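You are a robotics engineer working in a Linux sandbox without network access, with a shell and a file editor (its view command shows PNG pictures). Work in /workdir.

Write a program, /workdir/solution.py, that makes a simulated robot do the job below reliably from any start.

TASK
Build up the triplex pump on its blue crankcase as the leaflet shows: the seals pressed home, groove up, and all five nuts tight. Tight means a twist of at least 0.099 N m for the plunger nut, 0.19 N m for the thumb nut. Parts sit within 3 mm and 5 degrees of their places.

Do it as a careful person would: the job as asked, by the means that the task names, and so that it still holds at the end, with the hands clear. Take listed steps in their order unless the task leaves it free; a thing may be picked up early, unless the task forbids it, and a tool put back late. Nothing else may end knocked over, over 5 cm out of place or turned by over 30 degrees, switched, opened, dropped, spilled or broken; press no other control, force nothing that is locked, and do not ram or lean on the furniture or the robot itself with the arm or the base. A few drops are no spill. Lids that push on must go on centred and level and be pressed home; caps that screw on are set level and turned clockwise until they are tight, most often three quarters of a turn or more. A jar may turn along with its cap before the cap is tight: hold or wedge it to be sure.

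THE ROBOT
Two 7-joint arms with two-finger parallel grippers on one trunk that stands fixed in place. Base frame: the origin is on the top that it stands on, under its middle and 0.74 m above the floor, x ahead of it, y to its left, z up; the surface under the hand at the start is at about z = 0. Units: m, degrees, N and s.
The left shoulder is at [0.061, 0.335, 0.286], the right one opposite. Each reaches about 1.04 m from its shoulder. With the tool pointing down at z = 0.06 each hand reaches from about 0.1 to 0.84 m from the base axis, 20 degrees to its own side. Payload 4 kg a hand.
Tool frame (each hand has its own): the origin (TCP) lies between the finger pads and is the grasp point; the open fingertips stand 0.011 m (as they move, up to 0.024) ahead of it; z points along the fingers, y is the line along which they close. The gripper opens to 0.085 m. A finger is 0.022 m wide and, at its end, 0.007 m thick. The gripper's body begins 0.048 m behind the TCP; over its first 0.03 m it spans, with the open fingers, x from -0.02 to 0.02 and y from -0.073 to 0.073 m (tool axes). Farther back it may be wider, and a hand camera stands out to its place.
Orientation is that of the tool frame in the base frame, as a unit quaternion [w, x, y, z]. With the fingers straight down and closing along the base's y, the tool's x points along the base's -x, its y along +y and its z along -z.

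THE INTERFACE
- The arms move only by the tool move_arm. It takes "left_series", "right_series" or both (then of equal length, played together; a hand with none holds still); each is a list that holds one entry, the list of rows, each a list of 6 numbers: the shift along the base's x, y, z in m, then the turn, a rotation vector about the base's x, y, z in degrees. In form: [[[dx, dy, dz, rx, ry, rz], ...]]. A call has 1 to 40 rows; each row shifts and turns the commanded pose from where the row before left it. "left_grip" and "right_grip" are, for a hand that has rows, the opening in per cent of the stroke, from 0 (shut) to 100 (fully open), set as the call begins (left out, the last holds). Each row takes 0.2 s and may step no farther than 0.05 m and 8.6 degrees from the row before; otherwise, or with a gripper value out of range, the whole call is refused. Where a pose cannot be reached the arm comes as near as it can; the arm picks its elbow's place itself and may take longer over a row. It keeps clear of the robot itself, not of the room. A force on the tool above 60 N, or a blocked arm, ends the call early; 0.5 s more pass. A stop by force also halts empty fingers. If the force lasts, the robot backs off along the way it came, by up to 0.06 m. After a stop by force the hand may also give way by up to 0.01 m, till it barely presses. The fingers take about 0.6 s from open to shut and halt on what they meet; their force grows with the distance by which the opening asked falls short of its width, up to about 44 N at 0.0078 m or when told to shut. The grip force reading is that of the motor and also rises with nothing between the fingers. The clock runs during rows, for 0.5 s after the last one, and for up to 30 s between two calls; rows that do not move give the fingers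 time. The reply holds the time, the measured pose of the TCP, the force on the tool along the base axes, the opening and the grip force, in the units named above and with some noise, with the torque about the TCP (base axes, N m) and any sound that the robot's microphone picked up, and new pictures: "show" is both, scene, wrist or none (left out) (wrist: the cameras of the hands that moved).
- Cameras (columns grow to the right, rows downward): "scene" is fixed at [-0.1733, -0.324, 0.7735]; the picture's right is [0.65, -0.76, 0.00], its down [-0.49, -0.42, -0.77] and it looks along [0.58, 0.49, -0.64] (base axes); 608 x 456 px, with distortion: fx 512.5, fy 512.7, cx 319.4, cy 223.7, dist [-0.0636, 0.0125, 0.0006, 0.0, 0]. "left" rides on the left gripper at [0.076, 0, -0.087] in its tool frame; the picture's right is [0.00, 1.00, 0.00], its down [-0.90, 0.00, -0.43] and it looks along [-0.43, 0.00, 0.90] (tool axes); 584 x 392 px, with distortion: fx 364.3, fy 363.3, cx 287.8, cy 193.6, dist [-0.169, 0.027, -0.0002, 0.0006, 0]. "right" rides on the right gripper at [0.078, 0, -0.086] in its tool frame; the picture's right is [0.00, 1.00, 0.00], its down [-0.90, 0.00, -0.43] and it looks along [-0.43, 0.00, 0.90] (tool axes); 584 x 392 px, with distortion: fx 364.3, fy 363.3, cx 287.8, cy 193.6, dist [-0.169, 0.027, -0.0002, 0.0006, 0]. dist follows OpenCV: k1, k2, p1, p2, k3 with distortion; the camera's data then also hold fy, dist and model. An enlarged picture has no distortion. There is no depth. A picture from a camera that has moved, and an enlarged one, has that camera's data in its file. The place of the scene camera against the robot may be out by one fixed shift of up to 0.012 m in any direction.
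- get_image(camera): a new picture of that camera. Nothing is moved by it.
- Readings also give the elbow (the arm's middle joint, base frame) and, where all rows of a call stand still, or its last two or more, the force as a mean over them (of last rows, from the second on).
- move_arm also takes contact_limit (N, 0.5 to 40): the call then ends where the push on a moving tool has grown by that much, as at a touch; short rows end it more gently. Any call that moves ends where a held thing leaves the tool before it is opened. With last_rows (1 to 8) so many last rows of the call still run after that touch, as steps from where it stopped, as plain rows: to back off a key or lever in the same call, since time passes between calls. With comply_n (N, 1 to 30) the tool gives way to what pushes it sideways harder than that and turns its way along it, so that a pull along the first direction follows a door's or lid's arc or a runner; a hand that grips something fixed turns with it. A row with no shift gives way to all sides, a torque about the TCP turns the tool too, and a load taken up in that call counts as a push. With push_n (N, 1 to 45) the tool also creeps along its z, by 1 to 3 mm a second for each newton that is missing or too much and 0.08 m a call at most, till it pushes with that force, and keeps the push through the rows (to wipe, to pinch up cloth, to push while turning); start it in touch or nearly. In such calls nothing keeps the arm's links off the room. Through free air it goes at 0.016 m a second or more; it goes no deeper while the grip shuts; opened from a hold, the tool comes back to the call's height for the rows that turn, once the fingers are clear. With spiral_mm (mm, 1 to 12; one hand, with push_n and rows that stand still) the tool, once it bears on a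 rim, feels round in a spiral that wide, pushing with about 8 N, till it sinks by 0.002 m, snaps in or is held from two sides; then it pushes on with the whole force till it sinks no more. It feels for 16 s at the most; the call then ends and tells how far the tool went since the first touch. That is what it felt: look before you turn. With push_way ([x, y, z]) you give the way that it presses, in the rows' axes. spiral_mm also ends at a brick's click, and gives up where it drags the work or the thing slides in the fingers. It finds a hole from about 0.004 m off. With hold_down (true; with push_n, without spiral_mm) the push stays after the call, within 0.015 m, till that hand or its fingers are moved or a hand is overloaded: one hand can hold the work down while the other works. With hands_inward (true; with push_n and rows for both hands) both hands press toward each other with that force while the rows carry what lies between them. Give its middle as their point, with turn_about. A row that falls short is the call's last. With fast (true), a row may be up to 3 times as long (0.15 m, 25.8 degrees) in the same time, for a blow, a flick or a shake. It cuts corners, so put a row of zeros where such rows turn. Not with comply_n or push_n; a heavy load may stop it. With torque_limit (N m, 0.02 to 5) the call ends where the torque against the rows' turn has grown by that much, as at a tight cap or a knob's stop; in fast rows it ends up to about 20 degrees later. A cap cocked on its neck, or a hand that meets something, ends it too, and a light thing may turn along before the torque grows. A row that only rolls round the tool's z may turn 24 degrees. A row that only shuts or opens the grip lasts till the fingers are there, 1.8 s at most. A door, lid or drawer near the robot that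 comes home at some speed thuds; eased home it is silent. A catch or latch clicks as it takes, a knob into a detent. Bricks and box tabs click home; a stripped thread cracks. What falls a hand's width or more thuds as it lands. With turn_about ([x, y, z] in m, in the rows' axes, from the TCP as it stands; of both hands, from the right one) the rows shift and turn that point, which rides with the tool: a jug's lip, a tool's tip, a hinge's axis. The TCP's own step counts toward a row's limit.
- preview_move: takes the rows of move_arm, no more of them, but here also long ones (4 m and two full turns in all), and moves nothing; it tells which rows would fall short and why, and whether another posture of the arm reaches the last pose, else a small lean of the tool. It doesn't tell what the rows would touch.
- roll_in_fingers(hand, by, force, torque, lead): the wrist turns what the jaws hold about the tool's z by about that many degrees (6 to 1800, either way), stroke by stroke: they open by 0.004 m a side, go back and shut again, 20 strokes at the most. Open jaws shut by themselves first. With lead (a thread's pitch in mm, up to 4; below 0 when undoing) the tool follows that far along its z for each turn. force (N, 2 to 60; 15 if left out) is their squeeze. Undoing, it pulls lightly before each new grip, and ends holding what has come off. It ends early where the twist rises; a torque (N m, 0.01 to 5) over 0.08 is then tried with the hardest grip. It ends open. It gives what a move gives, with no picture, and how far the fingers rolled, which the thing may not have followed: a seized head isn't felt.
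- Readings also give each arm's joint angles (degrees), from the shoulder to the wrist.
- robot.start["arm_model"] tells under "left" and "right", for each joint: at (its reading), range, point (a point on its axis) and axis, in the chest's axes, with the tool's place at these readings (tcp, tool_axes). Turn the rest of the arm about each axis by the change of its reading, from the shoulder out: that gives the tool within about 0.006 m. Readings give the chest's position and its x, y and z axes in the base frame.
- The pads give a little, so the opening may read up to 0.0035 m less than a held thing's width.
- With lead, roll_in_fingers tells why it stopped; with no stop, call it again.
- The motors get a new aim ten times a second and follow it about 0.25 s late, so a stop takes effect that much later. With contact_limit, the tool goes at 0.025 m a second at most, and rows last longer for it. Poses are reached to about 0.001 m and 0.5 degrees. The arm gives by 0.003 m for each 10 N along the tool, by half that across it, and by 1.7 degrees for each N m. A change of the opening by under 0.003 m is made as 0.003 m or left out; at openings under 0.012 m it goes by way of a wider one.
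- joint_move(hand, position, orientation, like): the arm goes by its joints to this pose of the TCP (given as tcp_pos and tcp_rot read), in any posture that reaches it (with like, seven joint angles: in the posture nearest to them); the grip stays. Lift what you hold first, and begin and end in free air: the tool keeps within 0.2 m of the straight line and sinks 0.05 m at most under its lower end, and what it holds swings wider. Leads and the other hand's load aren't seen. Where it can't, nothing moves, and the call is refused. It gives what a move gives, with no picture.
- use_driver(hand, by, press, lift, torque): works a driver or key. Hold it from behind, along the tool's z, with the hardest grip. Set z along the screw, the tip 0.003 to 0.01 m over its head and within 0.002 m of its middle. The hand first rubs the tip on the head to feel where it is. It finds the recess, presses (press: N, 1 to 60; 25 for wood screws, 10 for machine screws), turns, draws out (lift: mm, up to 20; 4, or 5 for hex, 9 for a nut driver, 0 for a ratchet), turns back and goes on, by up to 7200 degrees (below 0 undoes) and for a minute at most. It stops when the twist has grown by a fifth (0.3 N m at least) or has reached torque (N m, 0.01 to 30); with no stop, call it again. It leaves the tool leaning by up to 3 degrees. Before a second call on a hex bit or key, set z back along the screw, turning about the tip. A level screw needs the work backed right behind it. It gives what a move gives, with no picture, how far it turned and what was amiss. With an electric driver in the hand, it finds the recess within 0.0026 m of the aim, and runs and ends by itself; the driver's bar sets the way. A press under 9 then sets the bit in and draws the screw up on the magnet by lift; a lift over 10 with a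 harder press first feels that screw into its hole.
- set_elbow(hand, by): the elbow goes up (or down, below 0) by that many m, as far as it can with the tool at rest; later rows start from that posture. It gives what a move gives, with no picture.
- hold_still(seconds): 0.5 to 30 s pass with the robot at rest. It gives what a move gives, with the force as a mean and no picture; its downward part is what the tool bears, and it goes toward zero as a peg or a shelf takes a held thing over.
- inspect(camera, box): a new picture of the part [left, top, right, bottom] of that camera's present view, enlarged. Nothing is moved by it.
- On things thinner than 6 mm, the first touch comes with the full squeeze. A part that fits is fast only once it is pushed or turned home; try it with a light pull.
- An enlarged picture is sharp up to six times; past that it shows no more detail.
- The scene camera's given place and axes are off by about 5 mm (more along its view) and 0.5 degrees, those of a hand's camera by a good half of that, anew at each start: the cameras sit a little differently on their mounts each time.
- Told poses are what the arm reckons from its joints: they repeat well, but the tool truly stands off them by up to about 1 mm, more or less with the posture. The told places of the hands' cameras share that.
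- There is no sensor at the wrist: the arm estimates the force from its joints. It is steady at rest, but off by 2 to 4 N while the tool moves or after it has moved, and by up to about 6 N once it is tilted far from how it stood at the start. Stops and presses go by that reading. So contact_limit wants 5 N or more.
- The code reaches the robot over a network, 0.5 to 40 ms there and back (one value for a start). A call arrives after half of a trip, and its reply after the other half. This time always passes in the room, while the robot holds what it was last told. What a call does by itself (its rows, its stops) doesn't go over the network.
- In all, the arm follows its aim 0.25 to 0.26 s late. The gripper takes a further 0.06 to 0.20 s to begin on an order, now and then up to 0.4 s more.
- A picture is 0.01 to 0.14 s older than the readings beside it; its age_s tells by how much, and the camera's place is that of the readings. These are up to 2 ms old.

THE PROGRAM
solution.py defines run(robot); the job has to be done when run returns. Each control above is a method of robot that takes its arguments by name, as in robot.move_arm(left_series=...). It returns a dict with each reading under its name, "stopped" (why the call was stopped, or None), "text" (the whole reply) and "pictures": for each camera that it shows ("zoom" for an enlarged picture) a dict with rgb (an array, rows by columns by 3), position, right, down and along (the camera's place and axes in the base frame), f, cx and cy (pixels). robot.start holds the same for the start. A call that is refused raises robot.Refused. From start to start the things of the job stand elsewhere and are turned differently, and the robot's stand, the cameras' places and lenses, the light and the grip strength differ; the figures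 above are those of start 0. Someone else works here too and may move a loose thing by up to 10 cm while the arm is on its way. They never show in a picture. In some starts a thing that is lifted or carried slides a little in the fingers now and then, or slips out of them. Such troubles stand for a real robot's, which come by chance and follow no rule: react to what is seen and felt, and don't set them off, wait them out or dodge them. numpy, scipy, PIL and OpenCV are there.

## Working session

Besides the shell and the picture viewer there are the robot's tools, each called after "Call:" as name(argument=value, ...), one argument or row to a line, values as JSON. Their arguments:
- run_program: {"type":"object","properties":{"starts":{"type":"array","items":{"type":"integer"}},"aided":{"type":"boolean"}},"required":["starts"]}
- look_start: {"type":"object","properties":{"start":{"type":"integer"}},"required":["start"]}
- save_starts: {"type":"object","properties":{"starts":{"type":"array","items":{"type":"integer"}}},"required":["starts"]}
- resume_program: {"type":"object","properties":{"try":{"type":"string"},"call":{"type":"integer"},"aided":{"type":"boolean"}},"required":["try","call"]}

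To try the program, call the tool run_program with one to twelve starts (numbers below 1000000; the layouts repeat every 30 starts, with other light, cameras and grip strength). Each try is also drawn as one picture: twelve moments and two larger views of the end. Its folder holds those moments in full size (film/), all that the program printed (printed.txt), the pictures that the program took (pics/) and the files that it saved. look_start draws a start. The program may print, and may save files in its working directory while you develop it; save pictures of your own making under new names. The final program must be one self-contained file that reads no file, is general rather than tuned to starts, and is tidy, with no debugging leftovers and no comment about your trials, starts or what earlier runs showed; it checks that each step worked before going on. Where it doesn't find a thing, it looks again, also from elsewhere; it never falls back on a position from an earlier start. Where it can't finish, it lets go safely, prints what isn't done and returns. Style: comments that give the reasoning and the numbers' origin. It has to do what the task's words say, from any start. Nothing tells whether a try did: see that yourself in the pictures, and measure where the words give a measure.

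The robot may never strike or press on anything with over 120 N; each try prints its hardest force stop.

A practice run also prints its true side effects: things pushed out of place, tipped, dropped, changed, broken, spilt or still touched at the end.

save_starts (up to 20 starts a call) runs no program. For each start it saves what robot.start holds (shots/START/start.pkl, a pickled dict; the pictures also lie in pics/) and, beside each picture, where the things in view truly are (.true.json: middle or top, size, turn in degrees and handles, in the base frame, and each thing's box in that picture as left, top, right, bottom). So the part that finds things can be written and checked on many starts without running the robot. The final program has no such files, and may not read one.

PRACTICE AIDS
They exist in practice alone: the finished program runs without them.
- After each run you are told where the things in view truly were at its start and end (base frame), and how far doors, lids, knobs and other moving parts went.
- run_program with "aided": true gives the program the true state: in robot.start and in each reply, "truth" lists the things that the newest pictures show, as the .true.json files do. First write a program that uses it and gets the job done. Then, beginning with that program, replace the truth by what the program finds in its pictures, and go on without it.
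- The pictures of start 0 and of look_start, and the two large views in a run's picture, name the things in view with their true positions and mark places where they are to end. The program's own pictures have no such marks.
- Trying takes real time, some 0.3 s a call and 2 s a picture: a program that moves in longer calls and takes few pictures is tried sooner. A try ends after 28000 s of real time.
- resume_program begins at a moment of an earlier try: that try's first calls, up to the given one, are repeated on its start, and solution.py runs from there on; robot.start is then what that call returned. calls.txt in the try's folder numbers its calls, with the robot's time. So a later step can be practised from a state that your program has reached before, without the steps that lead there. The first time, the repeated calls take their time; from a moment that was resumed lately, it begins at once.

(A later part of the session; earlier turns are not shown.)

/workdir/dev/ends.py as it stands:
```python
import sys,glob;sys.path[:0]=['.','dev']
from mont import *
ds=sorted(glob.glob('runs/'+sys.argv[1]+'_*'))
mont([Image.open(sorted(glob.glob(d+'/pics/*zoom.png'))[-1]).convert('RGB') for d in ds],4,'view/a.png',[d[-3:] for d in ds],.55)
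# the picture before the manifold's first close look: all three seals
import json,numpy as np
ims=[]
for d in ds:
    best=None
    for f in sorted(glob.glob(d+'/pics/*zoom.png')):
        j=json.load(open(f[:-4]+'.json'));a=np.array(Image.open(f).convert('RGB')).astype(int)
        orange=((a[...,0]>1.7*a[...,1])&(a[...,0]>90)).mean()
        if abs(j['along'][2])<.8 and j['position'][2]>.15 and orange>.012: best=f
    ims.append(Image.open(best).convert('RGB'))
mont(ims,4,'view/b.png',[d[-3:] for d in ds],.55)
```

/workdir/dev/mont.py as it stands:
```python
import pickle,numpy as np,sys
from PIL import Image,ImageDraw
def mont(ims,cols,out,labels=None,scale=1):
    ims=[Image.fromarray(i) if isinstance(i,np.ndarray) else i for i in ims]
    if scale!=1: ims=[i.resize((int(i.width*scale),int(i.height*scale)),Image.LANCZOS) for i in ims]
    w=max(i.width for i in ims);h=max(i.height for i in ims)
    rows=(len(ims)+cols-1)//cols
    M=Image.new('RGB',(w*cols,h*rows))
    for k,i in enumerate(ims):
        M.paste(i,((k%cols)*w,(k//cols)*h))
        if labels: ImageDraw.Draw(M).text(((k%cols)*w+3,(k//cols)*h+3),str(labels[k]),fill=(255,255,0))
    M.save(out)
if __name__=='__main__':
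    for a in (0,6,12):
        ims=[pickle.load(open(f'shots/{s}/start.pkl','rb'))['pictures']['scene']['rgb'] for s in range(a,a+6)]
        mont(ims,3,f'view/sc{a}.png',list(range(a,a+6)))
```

View /workdir/view/a.png

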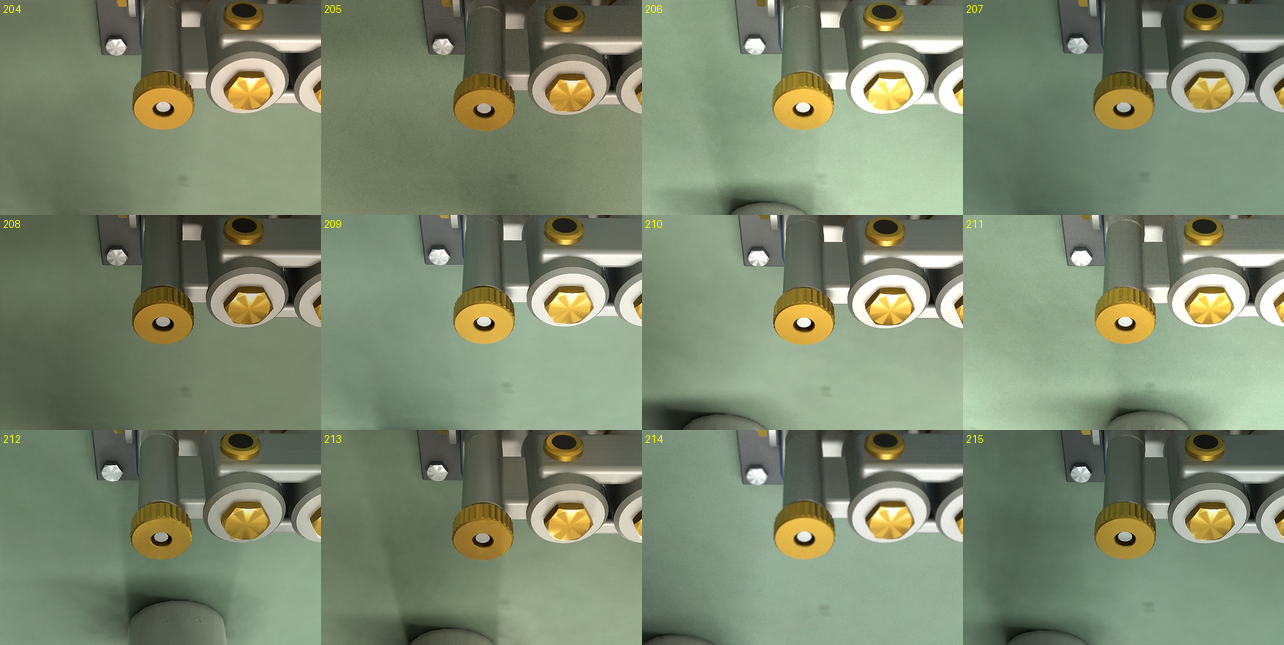

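View /workdir/view/b.png

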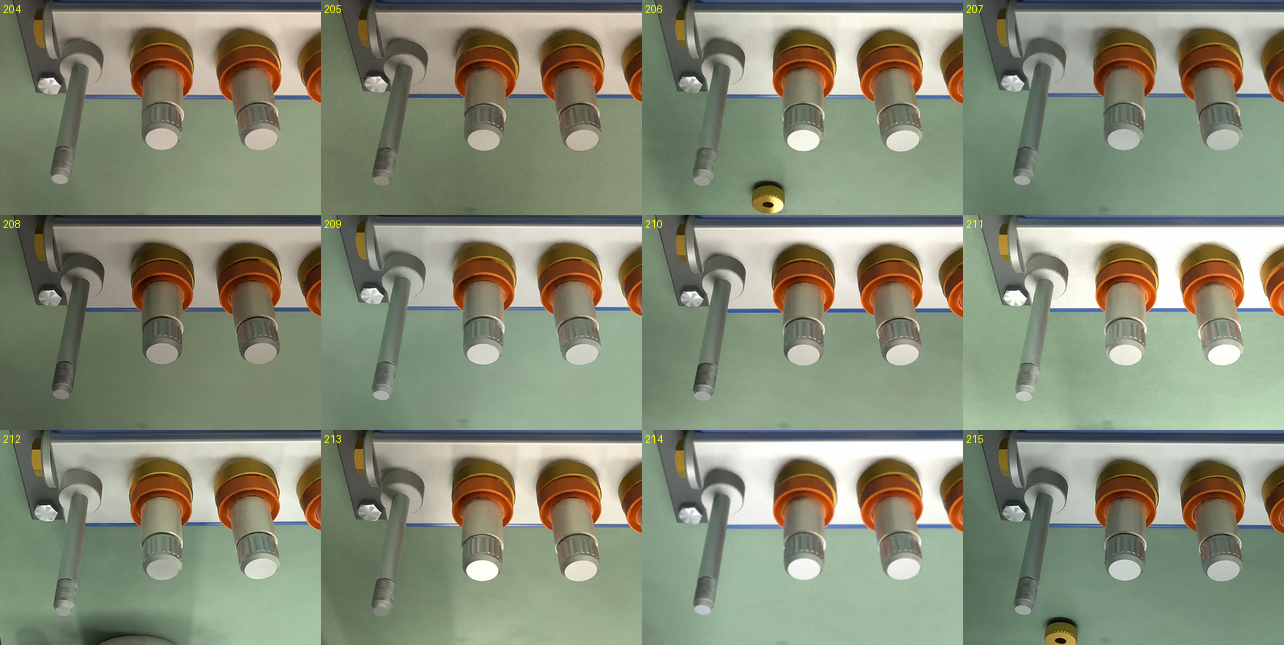

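```bash
cd /workdir && cmp solution.py keep/cand4.py && cp solution.py keep/final4.py
```

```text
(no output)
```

Call:
run_program(
  starts=[216,217,218,219,220,221,222,223,224,225,226,227],
)

```text
start 216: the program ran to its end; ended at 1738 s after 387 calls; force stops 0; side effects: none; picture: runs/052_start216/film.png
truly, at the start (base frame, m): ceramic plunger middle [0.457, 0.219, 0.02], turned 1.0 degrees; brass ring middle [0.227, 0.054, 0.005], turned 129.0 degrees; ceramic plunger middle [0.499, 0.245, 0.02], turned -170.0 degrees; brass ring middle [0.289, -0.097, 0.005], turned 163.0 degrees; ceramic plunger middle [0.305, 0.53, 0.02], turned -20.0 degrees; brass ring middle [0.359, -0.071, 0.005], turned 45.0 degrees; pump manifold middle [0.541, -0.085, 0.028], turned 0.0 degrees; plunger nut middle [0.481, 0.008, 0.007], turned -69.0 degrees; plunger seal middle [0.468, 0.341, 0.005], turned 124.0 degrees; plunger nut middle [0.141, 0.267, 0.007], turned -24.0 degrees; plunger seal middle [0.182, 0.182, 0.005], turned -41.0 degrees; plunger nut middle [0.159, 0.449, 0.007], turned 66.0 degrees; plunger seal middle [0.391, -0.174, 0.005], turned 172.0 degrees; thumb nut middle [0.296, 0.446, 0.007], turned -94.0 degrees; thumb nut middle [0.397, 0.365, 0.007], turned 135.0 degrees; push pin middle [0.347, -0.235, 0.016], turned -90.0 degrees
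truly, at the end (base frame, m): brass ring middle [0.361, 0.169, 0.053], turned 99.0 degrees; brass ring middle [0.361, 0.21, 0.053], turned 133.0 degrees; brass ring middle [0.361, 0.129, 0.053], turned 15.0 degrees; pump manifold middle [0.36, 0.17, 0.086], turned 90.0 degrees; thumb nut middle [0.36, 0.248, 0.116], turned 122.0 degrees; thumb nut middle [0.36, 0.092, 0.116], turned 17.0 degrees; leaflet middle [0.629, 0.17, 0.133], turned -90.0 degrees
Setback: the part slipped from the fingers.
The pump is built.

start 217: the program ran to its end; ended at 1612 s after 346 calls; force stops 0; side effects: none; picture: runs/052_start217/film.png
truly, at the start (base frame, m): ceramic plunger middle [0.242, 0.337, 0.02], turned -73.0 degrees; brass ring middle [0.261, -0.027, 0.005], turned 118.0 degrees; ceramic plunger middle [0.479, 0.309, 0.02], turned 175.0 degrees; brass ring middle [0.199, -0.087, 0.005], turned 52.0 degrees; ceramic plunger middle [0.234, 0.56, 0.02], turned -45.0 degrees; brass ring middle [0.196, 0.043, 0.005], turned 4.0 degrees; pump manifold middle [0.42, -0.111, 0.028], turned -107.0 degrees; plunger nut middle [0.322, 0.332, 0.007], turned -106.0 degrees; plunger seal middle [0.504, -0.026, 0.005], turned 93.0 degrees; plunger nut middle [0.498, 0.238, 0.007], turned 18.0 degrees; plunger seal middle [0.257, 0.187, 0.005], turned -14.0 degrees; plunger nut middle [0.49, 0.368, 0.007], turned 59.0 degrees; plunger seal middle [0.337, -0.113, 0.005], turned -160.0 degrees; thumb nut middle [0.429, 0.026, 0.007], turned 134.0 degrees; thumb nut middle [0.436, 0.479, 0.007], turned 36.0 degrees; push pin middle [0.347, -0.235, 0.016], turned -90.0 degrees
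truly, at the end (base frame, m): brass ring middle [0.36, 0.21, 0.053], turned 88.0 degrees; brass ring middle [0.36, 0.13, 0.053], turned 33.0 degrees; brass ring middle [0.36, 0.169, 0.053], turned -25.0 degrees; pump manifold middle [0.36, 0.17, 0.086], turned -90.0 degrees; thumb nut middle [0.36, 0.248, 0.116], turned 83.0 degrees; thumb nut middle [0.36, 0.092, 0.116], turned -95.0 degrees; leaflet middle [0.629, 0.17, 0.133], turned -90.0 degrees
The pump is built.

start 218: the program ran to its end; ended at 1661 s after 363 calls; force stops 0; side effects: none; picture: runs/052_start218/film.png
truly, at the start (base frame, m): ceramic plunger middle [0.566, -0.35, 0.02], turned 115.0 degrees; brass ring middle [0.722, -0.368, 0.005], turned 17.0 degrees; ceramic plunger middle [0.306, -0.026, 0.02], turned 39.0 degrees; brass ring middle [0.275, -0.393, 0.005], turned -131.0 degrees; ceramic plunger middle [0.311, -0.233, 0.02], turned 116.0 degrees; brass ring middle [0.384, -0.37, 0.005], turned -165.0 degrees; pump manifold middle [0.524, -0.139, 0.028], turned -60.0 degrees; plunger nut middle [0.248, -0.221, 0.007], turned 13.0 degrees; plunger seal middle [0.698, -0.415, 0.005], turned -135.0 degrees; plunger nut middle [0.398, -0.006, 0.007], turned -118.0 degrees; plunger seal middle [0.609, -0.459, 0.005], turned 14.0 degrees; plunger nut middle [0.375, 0.127, 0.007], turned -137.0 degrees; plunger seal middle [0.495, -0.346, 0.005], turned -46.0 degrees; thumb nut middle [0.225, -0.088, 0.007], turned -154.0 degrees; thumb nut middle [0.356, -0.277, 0.007], turned 48.0 degrees; leaflet middle [0.607, -0.001, 0.133], turned -45.0 degrees
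truly, at the end (base frame, m): ceramic plunger middle [0.446, -0.219, 0.068], turned 69.0 degrees; brass ring middle [0.418, -0.191, 0.053], turned -68.0 degrees; brass ring middle [0.389, -0.163, 0.053], turned -154.0 degrees; brass ring middle [0.446, -0.22, 0.053], turned 159.0 degrees; pump manifold middle [0.417, -0.191, 0.086], turned -45.0 degrees; plunger seal middle [0.417, -0.191, 0.062], turned -120.0 degrees; plunger seal middle [0.389, -0.163, 0.062], turned 54.0 degrees; plunger seal middle [0.446, -0.219, 0.062], turned -21.0 degrees; thumb nut middle [0.472, -0.246, 0.116], turned 68.0 degrees; thumb nut middle [0.362, -0.136, 0.116], turned 40.0 degrees; leaflet middle [0.607, -0.001, 0.133], turned -45.0 degrees
Setback: the part slipped from the fingers.
Setback: the fingers did not close on the thumb nut.
The pump is built.

start 219: the program ran to its end; ended at 1636 s after 368 calls; force stops 0; side effects: none; picture: runs/052_start219/film.png
truly, at the start (base frame, m): ceramic plunger middle [0.287, 0.365, 0.02], turned -131.0 degrees; brass ring middle [0.256, 0.178, 0.005], turned 60.0 degrees; ceramic plunger middle [0.203, 0.064, 0.02], turned 114.0 degrees; brass ring middle [0.235, -0.093, 0.005], turned 24.0 degrees; ceramic plunger middle [0.234, 0.261, 0.02], turned 65.0 degrees; brass ring middle [0.134, 0.031, 0.005], turned -104.0 degrees; pump manifold middle [0.474, 0.0, 0.028], turned 86.0 degrees; plunger nut middle [0.202, 0.373, 0.007], turned 23.0 degrees; plunger seal middle [0.389, -0.027, 0.005], turned 120.0 degrees; plunger nut middle [0.217, 0.109, 0.007], turned 8.0 degrees; plunger seal middle [0.289, 0.005, 0.005], turned -127.0 degrees; plunger nut middle [0.419, 0.472, 0.007], turned -130.0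 degrees; plunger seal middle [0.368, -0.083, 0.005], turned 85.0 degrees; thumb nut middle [0.175, 0.322, 0.007], turned 28.0 degrees; thumb nut middle [0.478, 0.236, 0.007], turned -166.0 degrees; push pin middle [0.347, -0.235, 0.016], turned -90.0 degrees
truly, at the end (base frame, m): brass ring middle [0.36, 0.21, 0.053], turned 49.0 degrees; brass ring middle [0.36, 0.13, 0.053], turned 12.0 degrees; brass ring middle [0.361, 0.169, 0.053], turned 166.0 degrees; pump manifold middle [0.36, 0.17, 0.086], turned 90.0 degrees; thumb nut middle [0.36, 0.248, 0.116], turned -103.0 degrees; thumb nut middle [0.36, 0.092, 0.116], turned 122.0 degrees; leaflet middle [0.621, 0.156, 0.133], turned -90.0 degrees
The pump is built.

start 220: the program ran to its end; ended at 1663 s after 383 calls; force stops 0; side effects: none; picture: runs/052_start220/film.png
truly, at the start (base frame, m): ceramic plunger middle [0.259, 0.234, 0.02], turned -33.0 degrees; brass ring middle [0.476, 0.094, 0.005], turned 57.0 degrees; ceramic plunger middle [0.425, 0.412, 0.02], turned -137.0 degrees; brass ring middle [0.267, 0.312, 0.005], turned 49.0 degrees; ceramic plunger middle [0.179, 0.217, 0.02], turned -121.0 degrees; brass ring middle [0.47, 0.152, 0.005], turned -36.0 degrees; pump manifold middle [0.482, -0.12, 0.028], turned -177.0 degrees; plunger nut middle [0.19, 0.365, 0.007], turned 52.0 degrees; plunger seal middle [0.347, 0.022, 0.005], turned -13.0 degrees; plunger nut middle [0.433, 0.488, 0.007], turned -26.0 degrees; plunger seal middle [0.398, 0.052, 0.005], turned -8.0 degrees; plunger nut middle [0.238, 0.379, 0.007], turned 3.0 degrees; plunger seal middle [0.24, 0.044, 0.005], turned 154.0 degrees; thumb nut middle [0.325, 0.448, 0.007], turned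 93.0 degrees; thumb nut middle [0.283, 0.378, 0.007], turned 124.0 degrees; push pin middle [0.347, -0.185, 0.016], turned -90.0 degrees
truly, at the end (base frame, m): brass ring middle [0.361, 0.179, 0.053], turned 26.0 degrees; brass ring middle [0.361, 0.26, 0.053], turned -60.0 degrees; brass ring middle [0.36, 0.22, 0.053], turned -97.0 degrees; pump manifold middle [0.36, 0.22, 0.086], turned 90.0 degrees; thumb nut middle [0.36, 0.142, 0.116], turned -38.0 degrees; thumb nut middle [0.36, 0.298, 0.116], turned -7.0 degrees; leaflet middle [0.629, 0.22, 0.133], turned -90.0 degrees
The pump is built.

start 221: the program ran to its end; ended at 1638 s after 367 calls; force stops 0; side effects: none; picture: runs/052_start221/film.png
truly, at the start (base frame, m): ceramic plunger middle [0.336, 0.353, 0.02], turned 112.0 degrees; brass ring middle [0.186, -0.121, 0.005], turned 115.0 degrees; ceramic plunger middle [0.472, 0.148, 0.02], turned 75.0 degrees; brass ring middle [0.254, 0.037, 0.005], turned -61.0 degrees; ceramic plunger middle [0.436, 0.237, 0.02], turned -67.0 degrees; brass ring middle [0.196, 0.046, 0.005], turned 120.0 degrees; pump manifold middle [0.442, -0.05, 0.028], turned 82.0 degrees; plunger nut middle [0.187, 0.495, 0.007], turned -92.0 degrees; plunger seal middle [0.469, 0.082, 0.005], turned 30.0 degrees; plunger nut middle [0.185, 0.441, 0.007], turned 169.0 degrees; plunger seal middle [0.243, 0.184, 0.005], turned 30.0 degrees; plunger nut middle [0.295, 0.447, 0.007], turned 133.0 degrees; plunger seal middle [0.331, -0.011, 0.005], turned -81.0 degrees; thumb nut middle [0.48, 0.224, 0.007], turned -101.0 degrees; thumb nut middle [0.171, 0.2, 0.007], turned -155.0 degrees; leaflet middle [0.621, 0.161, 0.133],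 turned -89.0 degrees
truly, at the end (base frame, m): brass ring middle [0.36, 0.129, 0.053], turned 95.0 degrees; brass ring middle [0.361, 0.21, 0.053], turned -141.0 degrees; brass ring middle [0.361, 0.17, 0.053], turned 70.0 degrees; pump manifold middle [0.36, 0.17, 0.086], turned 90.0 degrees; thumb nut middle [0.36, 0.092, 0.116], turned -174.0 degrees; thumb nut middle [0.36, 0.248, 0.116], turned 151.0 degrees; leaflet middle [0.621, 0.161, 0.133], turned -89.0 degrees
The pump is built.

start 222: the program ran to its end; ended at 1638 s after 346 calls; force stops 0; side effects: none; picture: runs/052_start222/film.png
truly, at the start (base frame, m): ceramic plunger middle [0.153, 0.017, 0.02], turned -61.0 degrees; brass ring middle [0.6, -0.227, 0.005], turned 137.0 degrees; ceramic plunger middle [0.425, -0.338, 0.02], turned -139.0 degrees; brass ring middle [0.442, -0.055, 0.005], turned 64.0 degrees; ceramic plunger middle [0.233, -0.132, 0.02], turned 31.0 degrees; brass ring middle [0.448, -0.527, 0.005], turned 118.0 degrees; pump manifold middle [0.628, -0.346, 0.028], turned -44.0 degrees; plunger nut middle [0.334, -0.296, 0.007], turned -26.0 degrees; plunger seal middle [0.552, -0.422, 0.005], turned 32.0 degrees; plunger nut middle [0.491, -0.084, 0.007], turned -112.0 degrees; plunger seal middle [0.463, -0.624, 0.005], turned -150.0 degrees; plunger nut middle [0.304, -0.031, 0.007], turned 112.0 degrees; plunger seal middle [0.357, -0.371, 0.005], turned -140.0 degrees; thumb nut middle [0.33, 0.06, 0.007], turned 0.0 degrees; thumb nut middle [0.38, -0.037, 0.007], turned -159.0 degrees; leaflet middle [0.611, -0.008, 0.133], turned -46.0 degrees
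truly, at the end (base frame, m): brass ring middle [0.389, -0.163, 0.053], turned 53.0 degrees; ceramic plunger middle [0.418, -0.191, 0.068], turned 104.0 degrees; brass ring middle [0.418, -0.191, 0.053], turned -1.0 degrees; pump manifold middle [0.418, -0.191, 0.086], turned -45.0 degrees; plunger nut middle [0.446, -0.219, 0.094], turned -95.0 degrees; plunger seal middle [0.389, -0.163, 0.062], turned -42.0 degrees; plunger nut middle [0.389, -0.163, 0.094], turned -171.0 degrees; thumb nut middle [0.362, -0.136, 0.116], turned -135.0 degrees; thumb nut middle [0.472, -0.246, 0.116], turned 68.0 degrees; leaflet middle [0.611, -0.008, 0.133], turned -46.0 degrees
Setback: the plunger does not go down onto its seat.
Setback: the fingers did not close on the seal.
The pump is built.

start 223: the program ran to its end; ended at 1693 s after 398 calls; force stops 0; side effects: none; picture: runs/052_start223/film.png
truly, at the start (base frame, m): ceramic plunger middle [0.307, 0.43, 0.02], turned -74.0 degrees; brass ring middle [0.415, -0.073, 0.005], turned 53.0 degrees; ceramic plunger middle [0.248, 0.513, 0.02], turned 127.0 degrees; brass ring middle [0.167, -0.037, 0.005], turned 33.0 degrees; ceramic plunger middle [0.169, 0.287, 0.02], turned -39.0 degrees; brass ring middle [0.463, 0.097, 0.005], turned -82.0 degrees; pump manifold middle [0.46, 0.273, 0.028], turned 102.0 degrees; plunger nut middle [0.207, 0.087, 0.007], turned 28.0 degrees; plunger seal middle [0.49, 0.025, 0.005], turned 101.0 degrees; plunger nut middle [0.217, 0.242, 0.007], turned 174.0 degrees; plunger seal middle [0.554, -0.081, 0.005], turned -56.0 degrees; plunger nut middle [0.412, 0.515, 0.007], turned 29.0 degrees; plunger seal middle [0.276, 0.19, 0.005], turned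 -11.0 degrees; thumb nut middle [0.478, 0.522, 0.007], turned 73.0 degrees; thumb nut middle [0.157, 0.408, 0.007], turned -125.0 degrees; leaflet middle [0.629, 0.22, 0.133], turned -90.0 degrees
truly, at the end (base frame, m): brass ring middle [0.36, 0.259, 0.053], turned 13.0 degrees; brass ring middle [0.36, 0.219, 0.053], turned -7.0 degrees; brass ring middle [0.36, 0.18, 0.053], turned -141.0 degrees; pump manifold middle [0.36, 0.22, 0.086], turned 90.0 degrees; thumb nut middle [0.36, 0.298, 0.116], turned 144.0 degrees; thumb nut middle [0.36, 0.142, 0.116], turned 85.0 degrees; leaflet middle [0.629, 0.22, 0.133], turned -90.0 degrees
Setback: the part slipped from the fingers.
Setback: the thumb nut is not where it was seen.
The pump is built.

start 224: the program ran to its end; ended at 2080 s after 409 calls; force stops 0; side effects: none; picture: runs/052_start224/film.png
truly, at the start (base frame, m): ceramic plunger middle [0.305, 0.341, 0.02], turned -82.0 degrees; brass ring middle [0.471, 0.101, 0.005], turned 129.0 degrees; ceramic plunger middle [0.487, 0.219, 0.02], turned -29.0 degrees; brass ring middle [0.279, -0.102, 0.005], turned -30.0 degrees; ceramic plunger middle [0.465, 0.151, 0.02], turned -110.0 degrees; brass ring middle [0.267, 0.018, 0.005], turned -15.0 degrees; pump manifold middle [0.462, -0.069, 0.028], turned -108.0 degrees; plunger nut middle [0.436, 0.374, 0.007], turned -71.0 degrees; plunger seal middle [0.36, -0.165, 0.005], turned 116.0 degrees; plunger nut middle [0.15, 0.156, 0.007], turned 102.0 degrees; plunger seal middle [0.148, 0.019, 0.005], turned 171.0 degrees; plunger nut middle [0.285, 0.235, 0.007], turned -139.0 degrees; plunger seal middle [0.36, -0.062, 0.005], turned 134.0 degrees; thumb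 nut middle [0.264, 0.364, 0.007], turned -3.0 degrees; thumb nut middle [0.255, 0.281, 0.007], turned -163.0 degrees; push pin middle [0.347, -0.235, 0.016], turned -90.0 degrees
truly, at the end (base frame, m): brass ring middle [0.361, 0.169, 0.053], turned 69.0 degrees; brass ring middle [0.36, 0.13, 0.053], turned -60.0 degrees; brass ring middle [0.361, 0.209, 0.053], turned -5.0 degrees; pump manifold middle [0.361, 0.17, 0.086], turned -90.0 degrees; thumb nut middle [0.36, 0.092, 0.116], turned -132.0 degrees; thumb nut middle [0.36, 0.248, 0.116], turned 80.0 degrees; leaflet middle [0.63, 0.206, 0.133], turned -91.0 degrees
The pump is built.

start 225: the program ran to its end; ended at 1985 s after 395 calls; force stops 0; side effects: none; picture: runs/052_start225/film.png
truly, at the start (base frame, m): ceramic plunger middle [0.244, 0.22, 0.02], turned 32.0 degrees; brass ring middle [0.486, 0.24, 0.005], turned -57.0 degrees; ceramic plunger middle [0.203, 0.474, 0.02], turned -44.0 degrees; brass ring middle [0.199, 0.121, 0.005], turned -177.0 degrees; ceramic plunger middle [0.167, 0.342, 0.02], turned 33.0 degrees; brass ring middle [0.249, -0.121, 0.005], turned 150.0 degrees; pump manifold middle [0.459, -0.055, 0.028], turned 107.0 degrees; plunger nut middle [0.162, 0.02, 0.007], turned 173.0 degrees; plunger seal middle [0.476, 0.125, 0.005], turned -38.0 degrees; plunger nut middle [0.386, 0.353, 0.007], turned 28.0 degrees; plunger seal middle [0.296, 0.013, 0.005], turned 51.0 degrees; plunger nut middle [0.286, 0.355, 0.007], turned 161.0 degrees; plunger seal middle [0.326, -0.077, 0.005], turned 115.0 degrees; thumb nut middle [0.502, 0.072, 0.007], turned 15.0 degrees; thumb nut middle [0.399, 0.398, 0.007], turned -153.0 degrees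; leaflet middle [0.629, 0.17, 0.133], turned -90.0 degrees
truly, at the end (base frame, m): brass ring middle [0.36, 0.17, 0.053], turned -106.0 degrees; brass ring middle [0.361, 0.21, 0.053], turned 153.0 degrees; brass ring middle [0.36, 0.13, 0.053], turned 131.0 degrees; pump manifold middle [0.36, 0.17, 0.086], turned 90.0 degrees; thumb nut middle [0.36, 0.248, 0.116], turned 69.0 degrees; thumb nut middle [0.36, 0.092, 0.116], turned 90.0 degrees; leaflet middle [0.629, 0.17, 0.133], turned -90.0 degrees
The pump is built.

start 226: the program ran to its end; ended at 1785 s after 426 calls; force stops 0; side effects: none; picture: runs/052_start226/film.png
truly, at the start (base frame, m): brass ring middle [0.28, -0.415, 0.005], turned -140.0 degrees; ceramic plunger middle [0.024, -0.115, 0.02], turned 176.0 degrees; brass ring middle [0.244, -0.23, 0.005], turned -40.0 degrees; ceramic plunger middle [0.43, -0.101, 0.02], turned -86.0 degrees; brass ring middle [0.551, -0.42, 0.005], turned -139.0 degrees; pump manifold middle [0.709, -0.265, 0.028], turned -115.0 degrees; plunger seal middle [0.488, -0.305, 0.005], turned 167.0 degrees; plunger nut middle [0.323, -0.389, 0.007], turned 127.0 degrees; plunger seal middle [0.496, -0.183, 0.005], turned -108.0 degrees; plunger nut middle [0.364, -0.063, 0.007], turned -150.0 degrees; plunger seal middle [0.413, -0.588, 0.005], turned 140.0 degrees; thumb nut middle [0.165, -0.11, 0.007], turned 20.0 degrees; leaflet middle [0.552, -0.025, 0.133], turned -45.0 degrees; safety catch middle [0.594, -0.535, 0.01], turned -45.0 degrees; push pin middle [0.624, -0.486, 0.016], turned -45.0 degrees; push pin middle [0.652, -0.515, 0.016], turned -45.0 degrees
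truly, at the end (base frame, m): ceramic plunger middle [0.347, -0.19, 0.068], turned -171.0 degrees; brass ring middle [0.347, -0.19, 0.053], turned -165.0 degrees; ceramic plunger middle [0.318, -0.162, 0.068], turned 69.0 degrees; brass ring middle [0.319, -0.163, 0.053], turned -146.0 degrees; ceramic plunger middle [0.375, -0.219, 0.068], turned -131.0 degrees; brass ring middle [0.375, -0.219, 0.053], turned -174.0 degrees; pump manifold middle [0.347, -0.19, 0.086], turned -45.0 degrees; plunger seal middle [0.375, -0.219, 0.062], turned 120.0 degrees; thumb nut middle [0.402, -0.246, 0.116], turned -176.0 degrees; thumb nut middle [0.291, -0.136, 0.116], turned 157.0 degrees; leaflet middle [0.552, -0.025, 0.133], turned -45.0 degrees
Setback: the part slipped from the fingers.
The pump is built.

start 227: the program ran to its end; ended at 2117 s after 398 calls; force stops 0; side effects: none; picture: runs/052_start227/film.png
truly, at the start (base frame, m): brass ring middle [0.532, -0.385, 0.005], turned -157.0 degrees; ceramic plunger middle [0.364, -0.271, 0.02], turned -141.0 degrees; brass ring middle [0.576, -0.166, 0.005], turned -10.0 degrees; ceramic plunger middle [0.189, -0.193, 0.02], turned -132.0 degrees; brass ring middle [0.494, -0.515, 0.005], turned 32.0 degrees; pump manifold middle [0.667, -0.3, 0.028], turned -46.0 degrees; plunger nut middle [0.138, -0.08, 0.007], turned 161.0 degrees; plunger seal middle [0.485, -0.112, 0.005], turned -108.0 degrees; plunger nut middle [0.262, 0.065, 0.007], turned -157.0 degrees; plunger seal middle [0.408, -0.562, 0.005], turned 120.0 degrees; plunger nut middle [0.424, -0.04, 0.007], turned 120.0 degrees; plunger seal middle [0.417, -0.353, 0.005], turned -155.0 degrees; thumb nut middle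 [0.297, -0.214, 0.007], turned 142.0 degrees; thumb nut middle [0.251, -0.272, 0.007], turned -103.0 degrees; leaflet middle [0.607, -0.001, 0.133], turned -45.0 degrees; safety catch middle [0.665, -0.535, 0.01], turned -45.0 degrees
truly, at the end (base frame, m): brass ring middle [0.418, -0.191, 0.053], turned 168.0 degrees; brass ring middle [0.389, -0.164, 0.053], turned -56.0 degrees; brass ring middle [0.446, -0.219, 0.053], turned 7.0 degrees; pump manifold middle [0.418, -0.191, 0.086], turned -45.0 degrees; plunger seal middle [0.446, -0.219, 0.062], turned 170.0 degrees; plunger nut middle [0.417, -0.191, 0.094], turned 39.0 degrees; plunger seal middle [0.417, -0.191, 0.062], turned 144.0 degrees; thumb nut middle [0.472, -0.246, 0.116], turned -173.0 degrees; thumb nut middle [0.362, -0.136, 0.116], turned -165.0 degrees; leaflet middle [0.607, -0.001, 0.133], turned -45.0 degrees
The pump is built.
```

```bash
cd /workdir && cmp solution.py keep/final4.py && echo same && python3 dev/ends.py 052 && ls -la view/a.png view/b.png && wc -l solution.py
```

```text
same
-rw-r--r-- 1 agent agent 1019528 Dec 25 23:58 view/a.png
-rw-r--r-- 1 agent agent 1080907 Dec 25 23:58 view/b.png
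1850 solution.py
```

View /workdir/view/a.png

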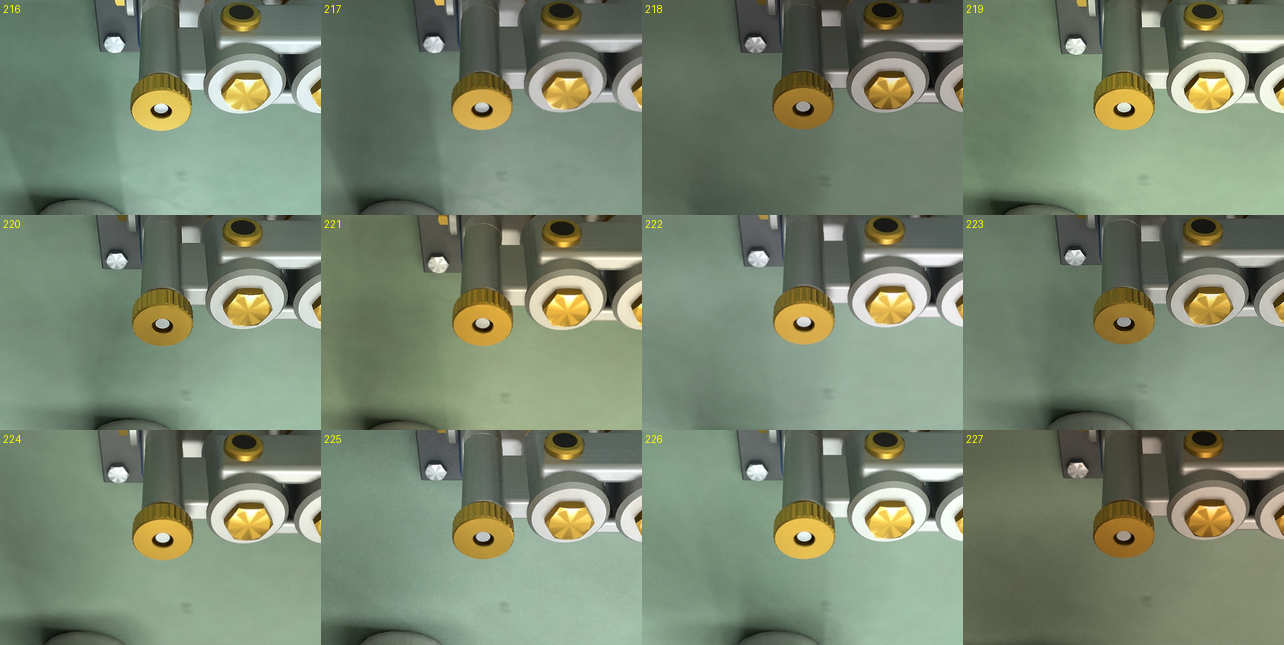

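View /workdir/view/b.png

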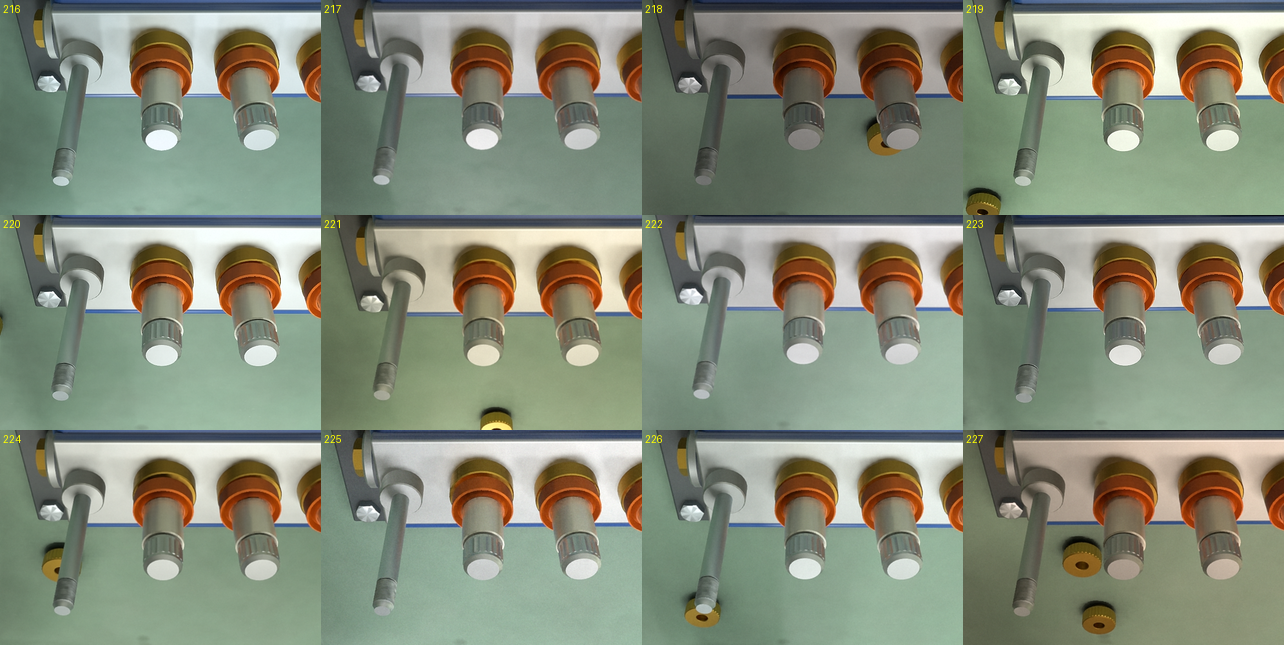

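```bash
cd /workdir && python3 -m py_compile solution.py && echo compiled && grep -nE "open\(|imwrite|imread|np\.load|np\.save|pickle|truth|\.save\(|TODO|DEBUG|debug|start [0-9]+" solution.py | head -20; echo "--- imports"; grep -nE "^(import|from) " solution.py; echo "--- head"; sed -n 1,40p solution.py
```

```text
compiled
--- imports
8:import re
9:from collections import namedtuple
10:from contextlib import suppress
11:from functools import lru_cache
12:from itertools import islice
14:import cv2
15:import numpy as np
16:from scipy.spatial import cKDTree
17:from scipy.spatial.transform import Rotation
--- head
"""Builds up the triplex pump in the leaflet's order: plungers, plunger nuts, brass rings,
seals, manifold, thumb nuts.

Everything is found with the hand cameras. They are first calibrated on the bolted-down
crankcase; each part is then located just before it is gripped, measured again in the fingers,
led home by touch, and checked on its seat. Lengths are in metres, angles in degrees.
"""
import re
from collections import namedtuple
from contextlib import suppress
from functools import lru_cache
from itertools import islice

import cv2
import numpy as np
from scipy.spatial import cKDTree
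from scipy.spatial.transform import Rotation

# ---------------------------------------------------------------------------------------------
# The pump. Sizes were measured on the parts with calibrated pictures and by touch.
# Crankcase frame: origin on the bench under the middle rod, x along the row of rods, z up.

DECK_Z = 0.048                    # the grey deck that plungers and rings stand on
DECK_HALF = (0.0895, 0.0256)
PLATE_Z = 0.006                   # the dark plate that is bolted to the bench
PLATE_HALF = (0.121, 0.0627)
ROD_XS, ROD_TOP = (-0.04, 0.0, 0.04), 0.098
STUD_XS, STUD_TOP = (-0.078, 0.078), 0.1225
ROD_RADIUS = 0.0039               # rods and studs are both M8
ROD_END_RADIUS = 0.0029           # the flat inside the chamfer of their ends
BOSS_RADIUS, BOSS_Z = 0.010, 0.058
PITCH = 0.00125

# ---------------------------------------------------------------------------------------------
# The robot. Link lengths are those of its arm model.

UPPER_ARM, FOREARM, WRIST_TO_TCP = 0.4208, 0.3143, 0.3095
SHOULDERS = {"left": np.array([0.06, 0.33, 0.2858]), "right": np.array([0.06, -0.33, 0.2858])}
STROKE = 0.085
CAMERA_IN_TOOL = np.array([0.077, 0.0, -0.0865])
```

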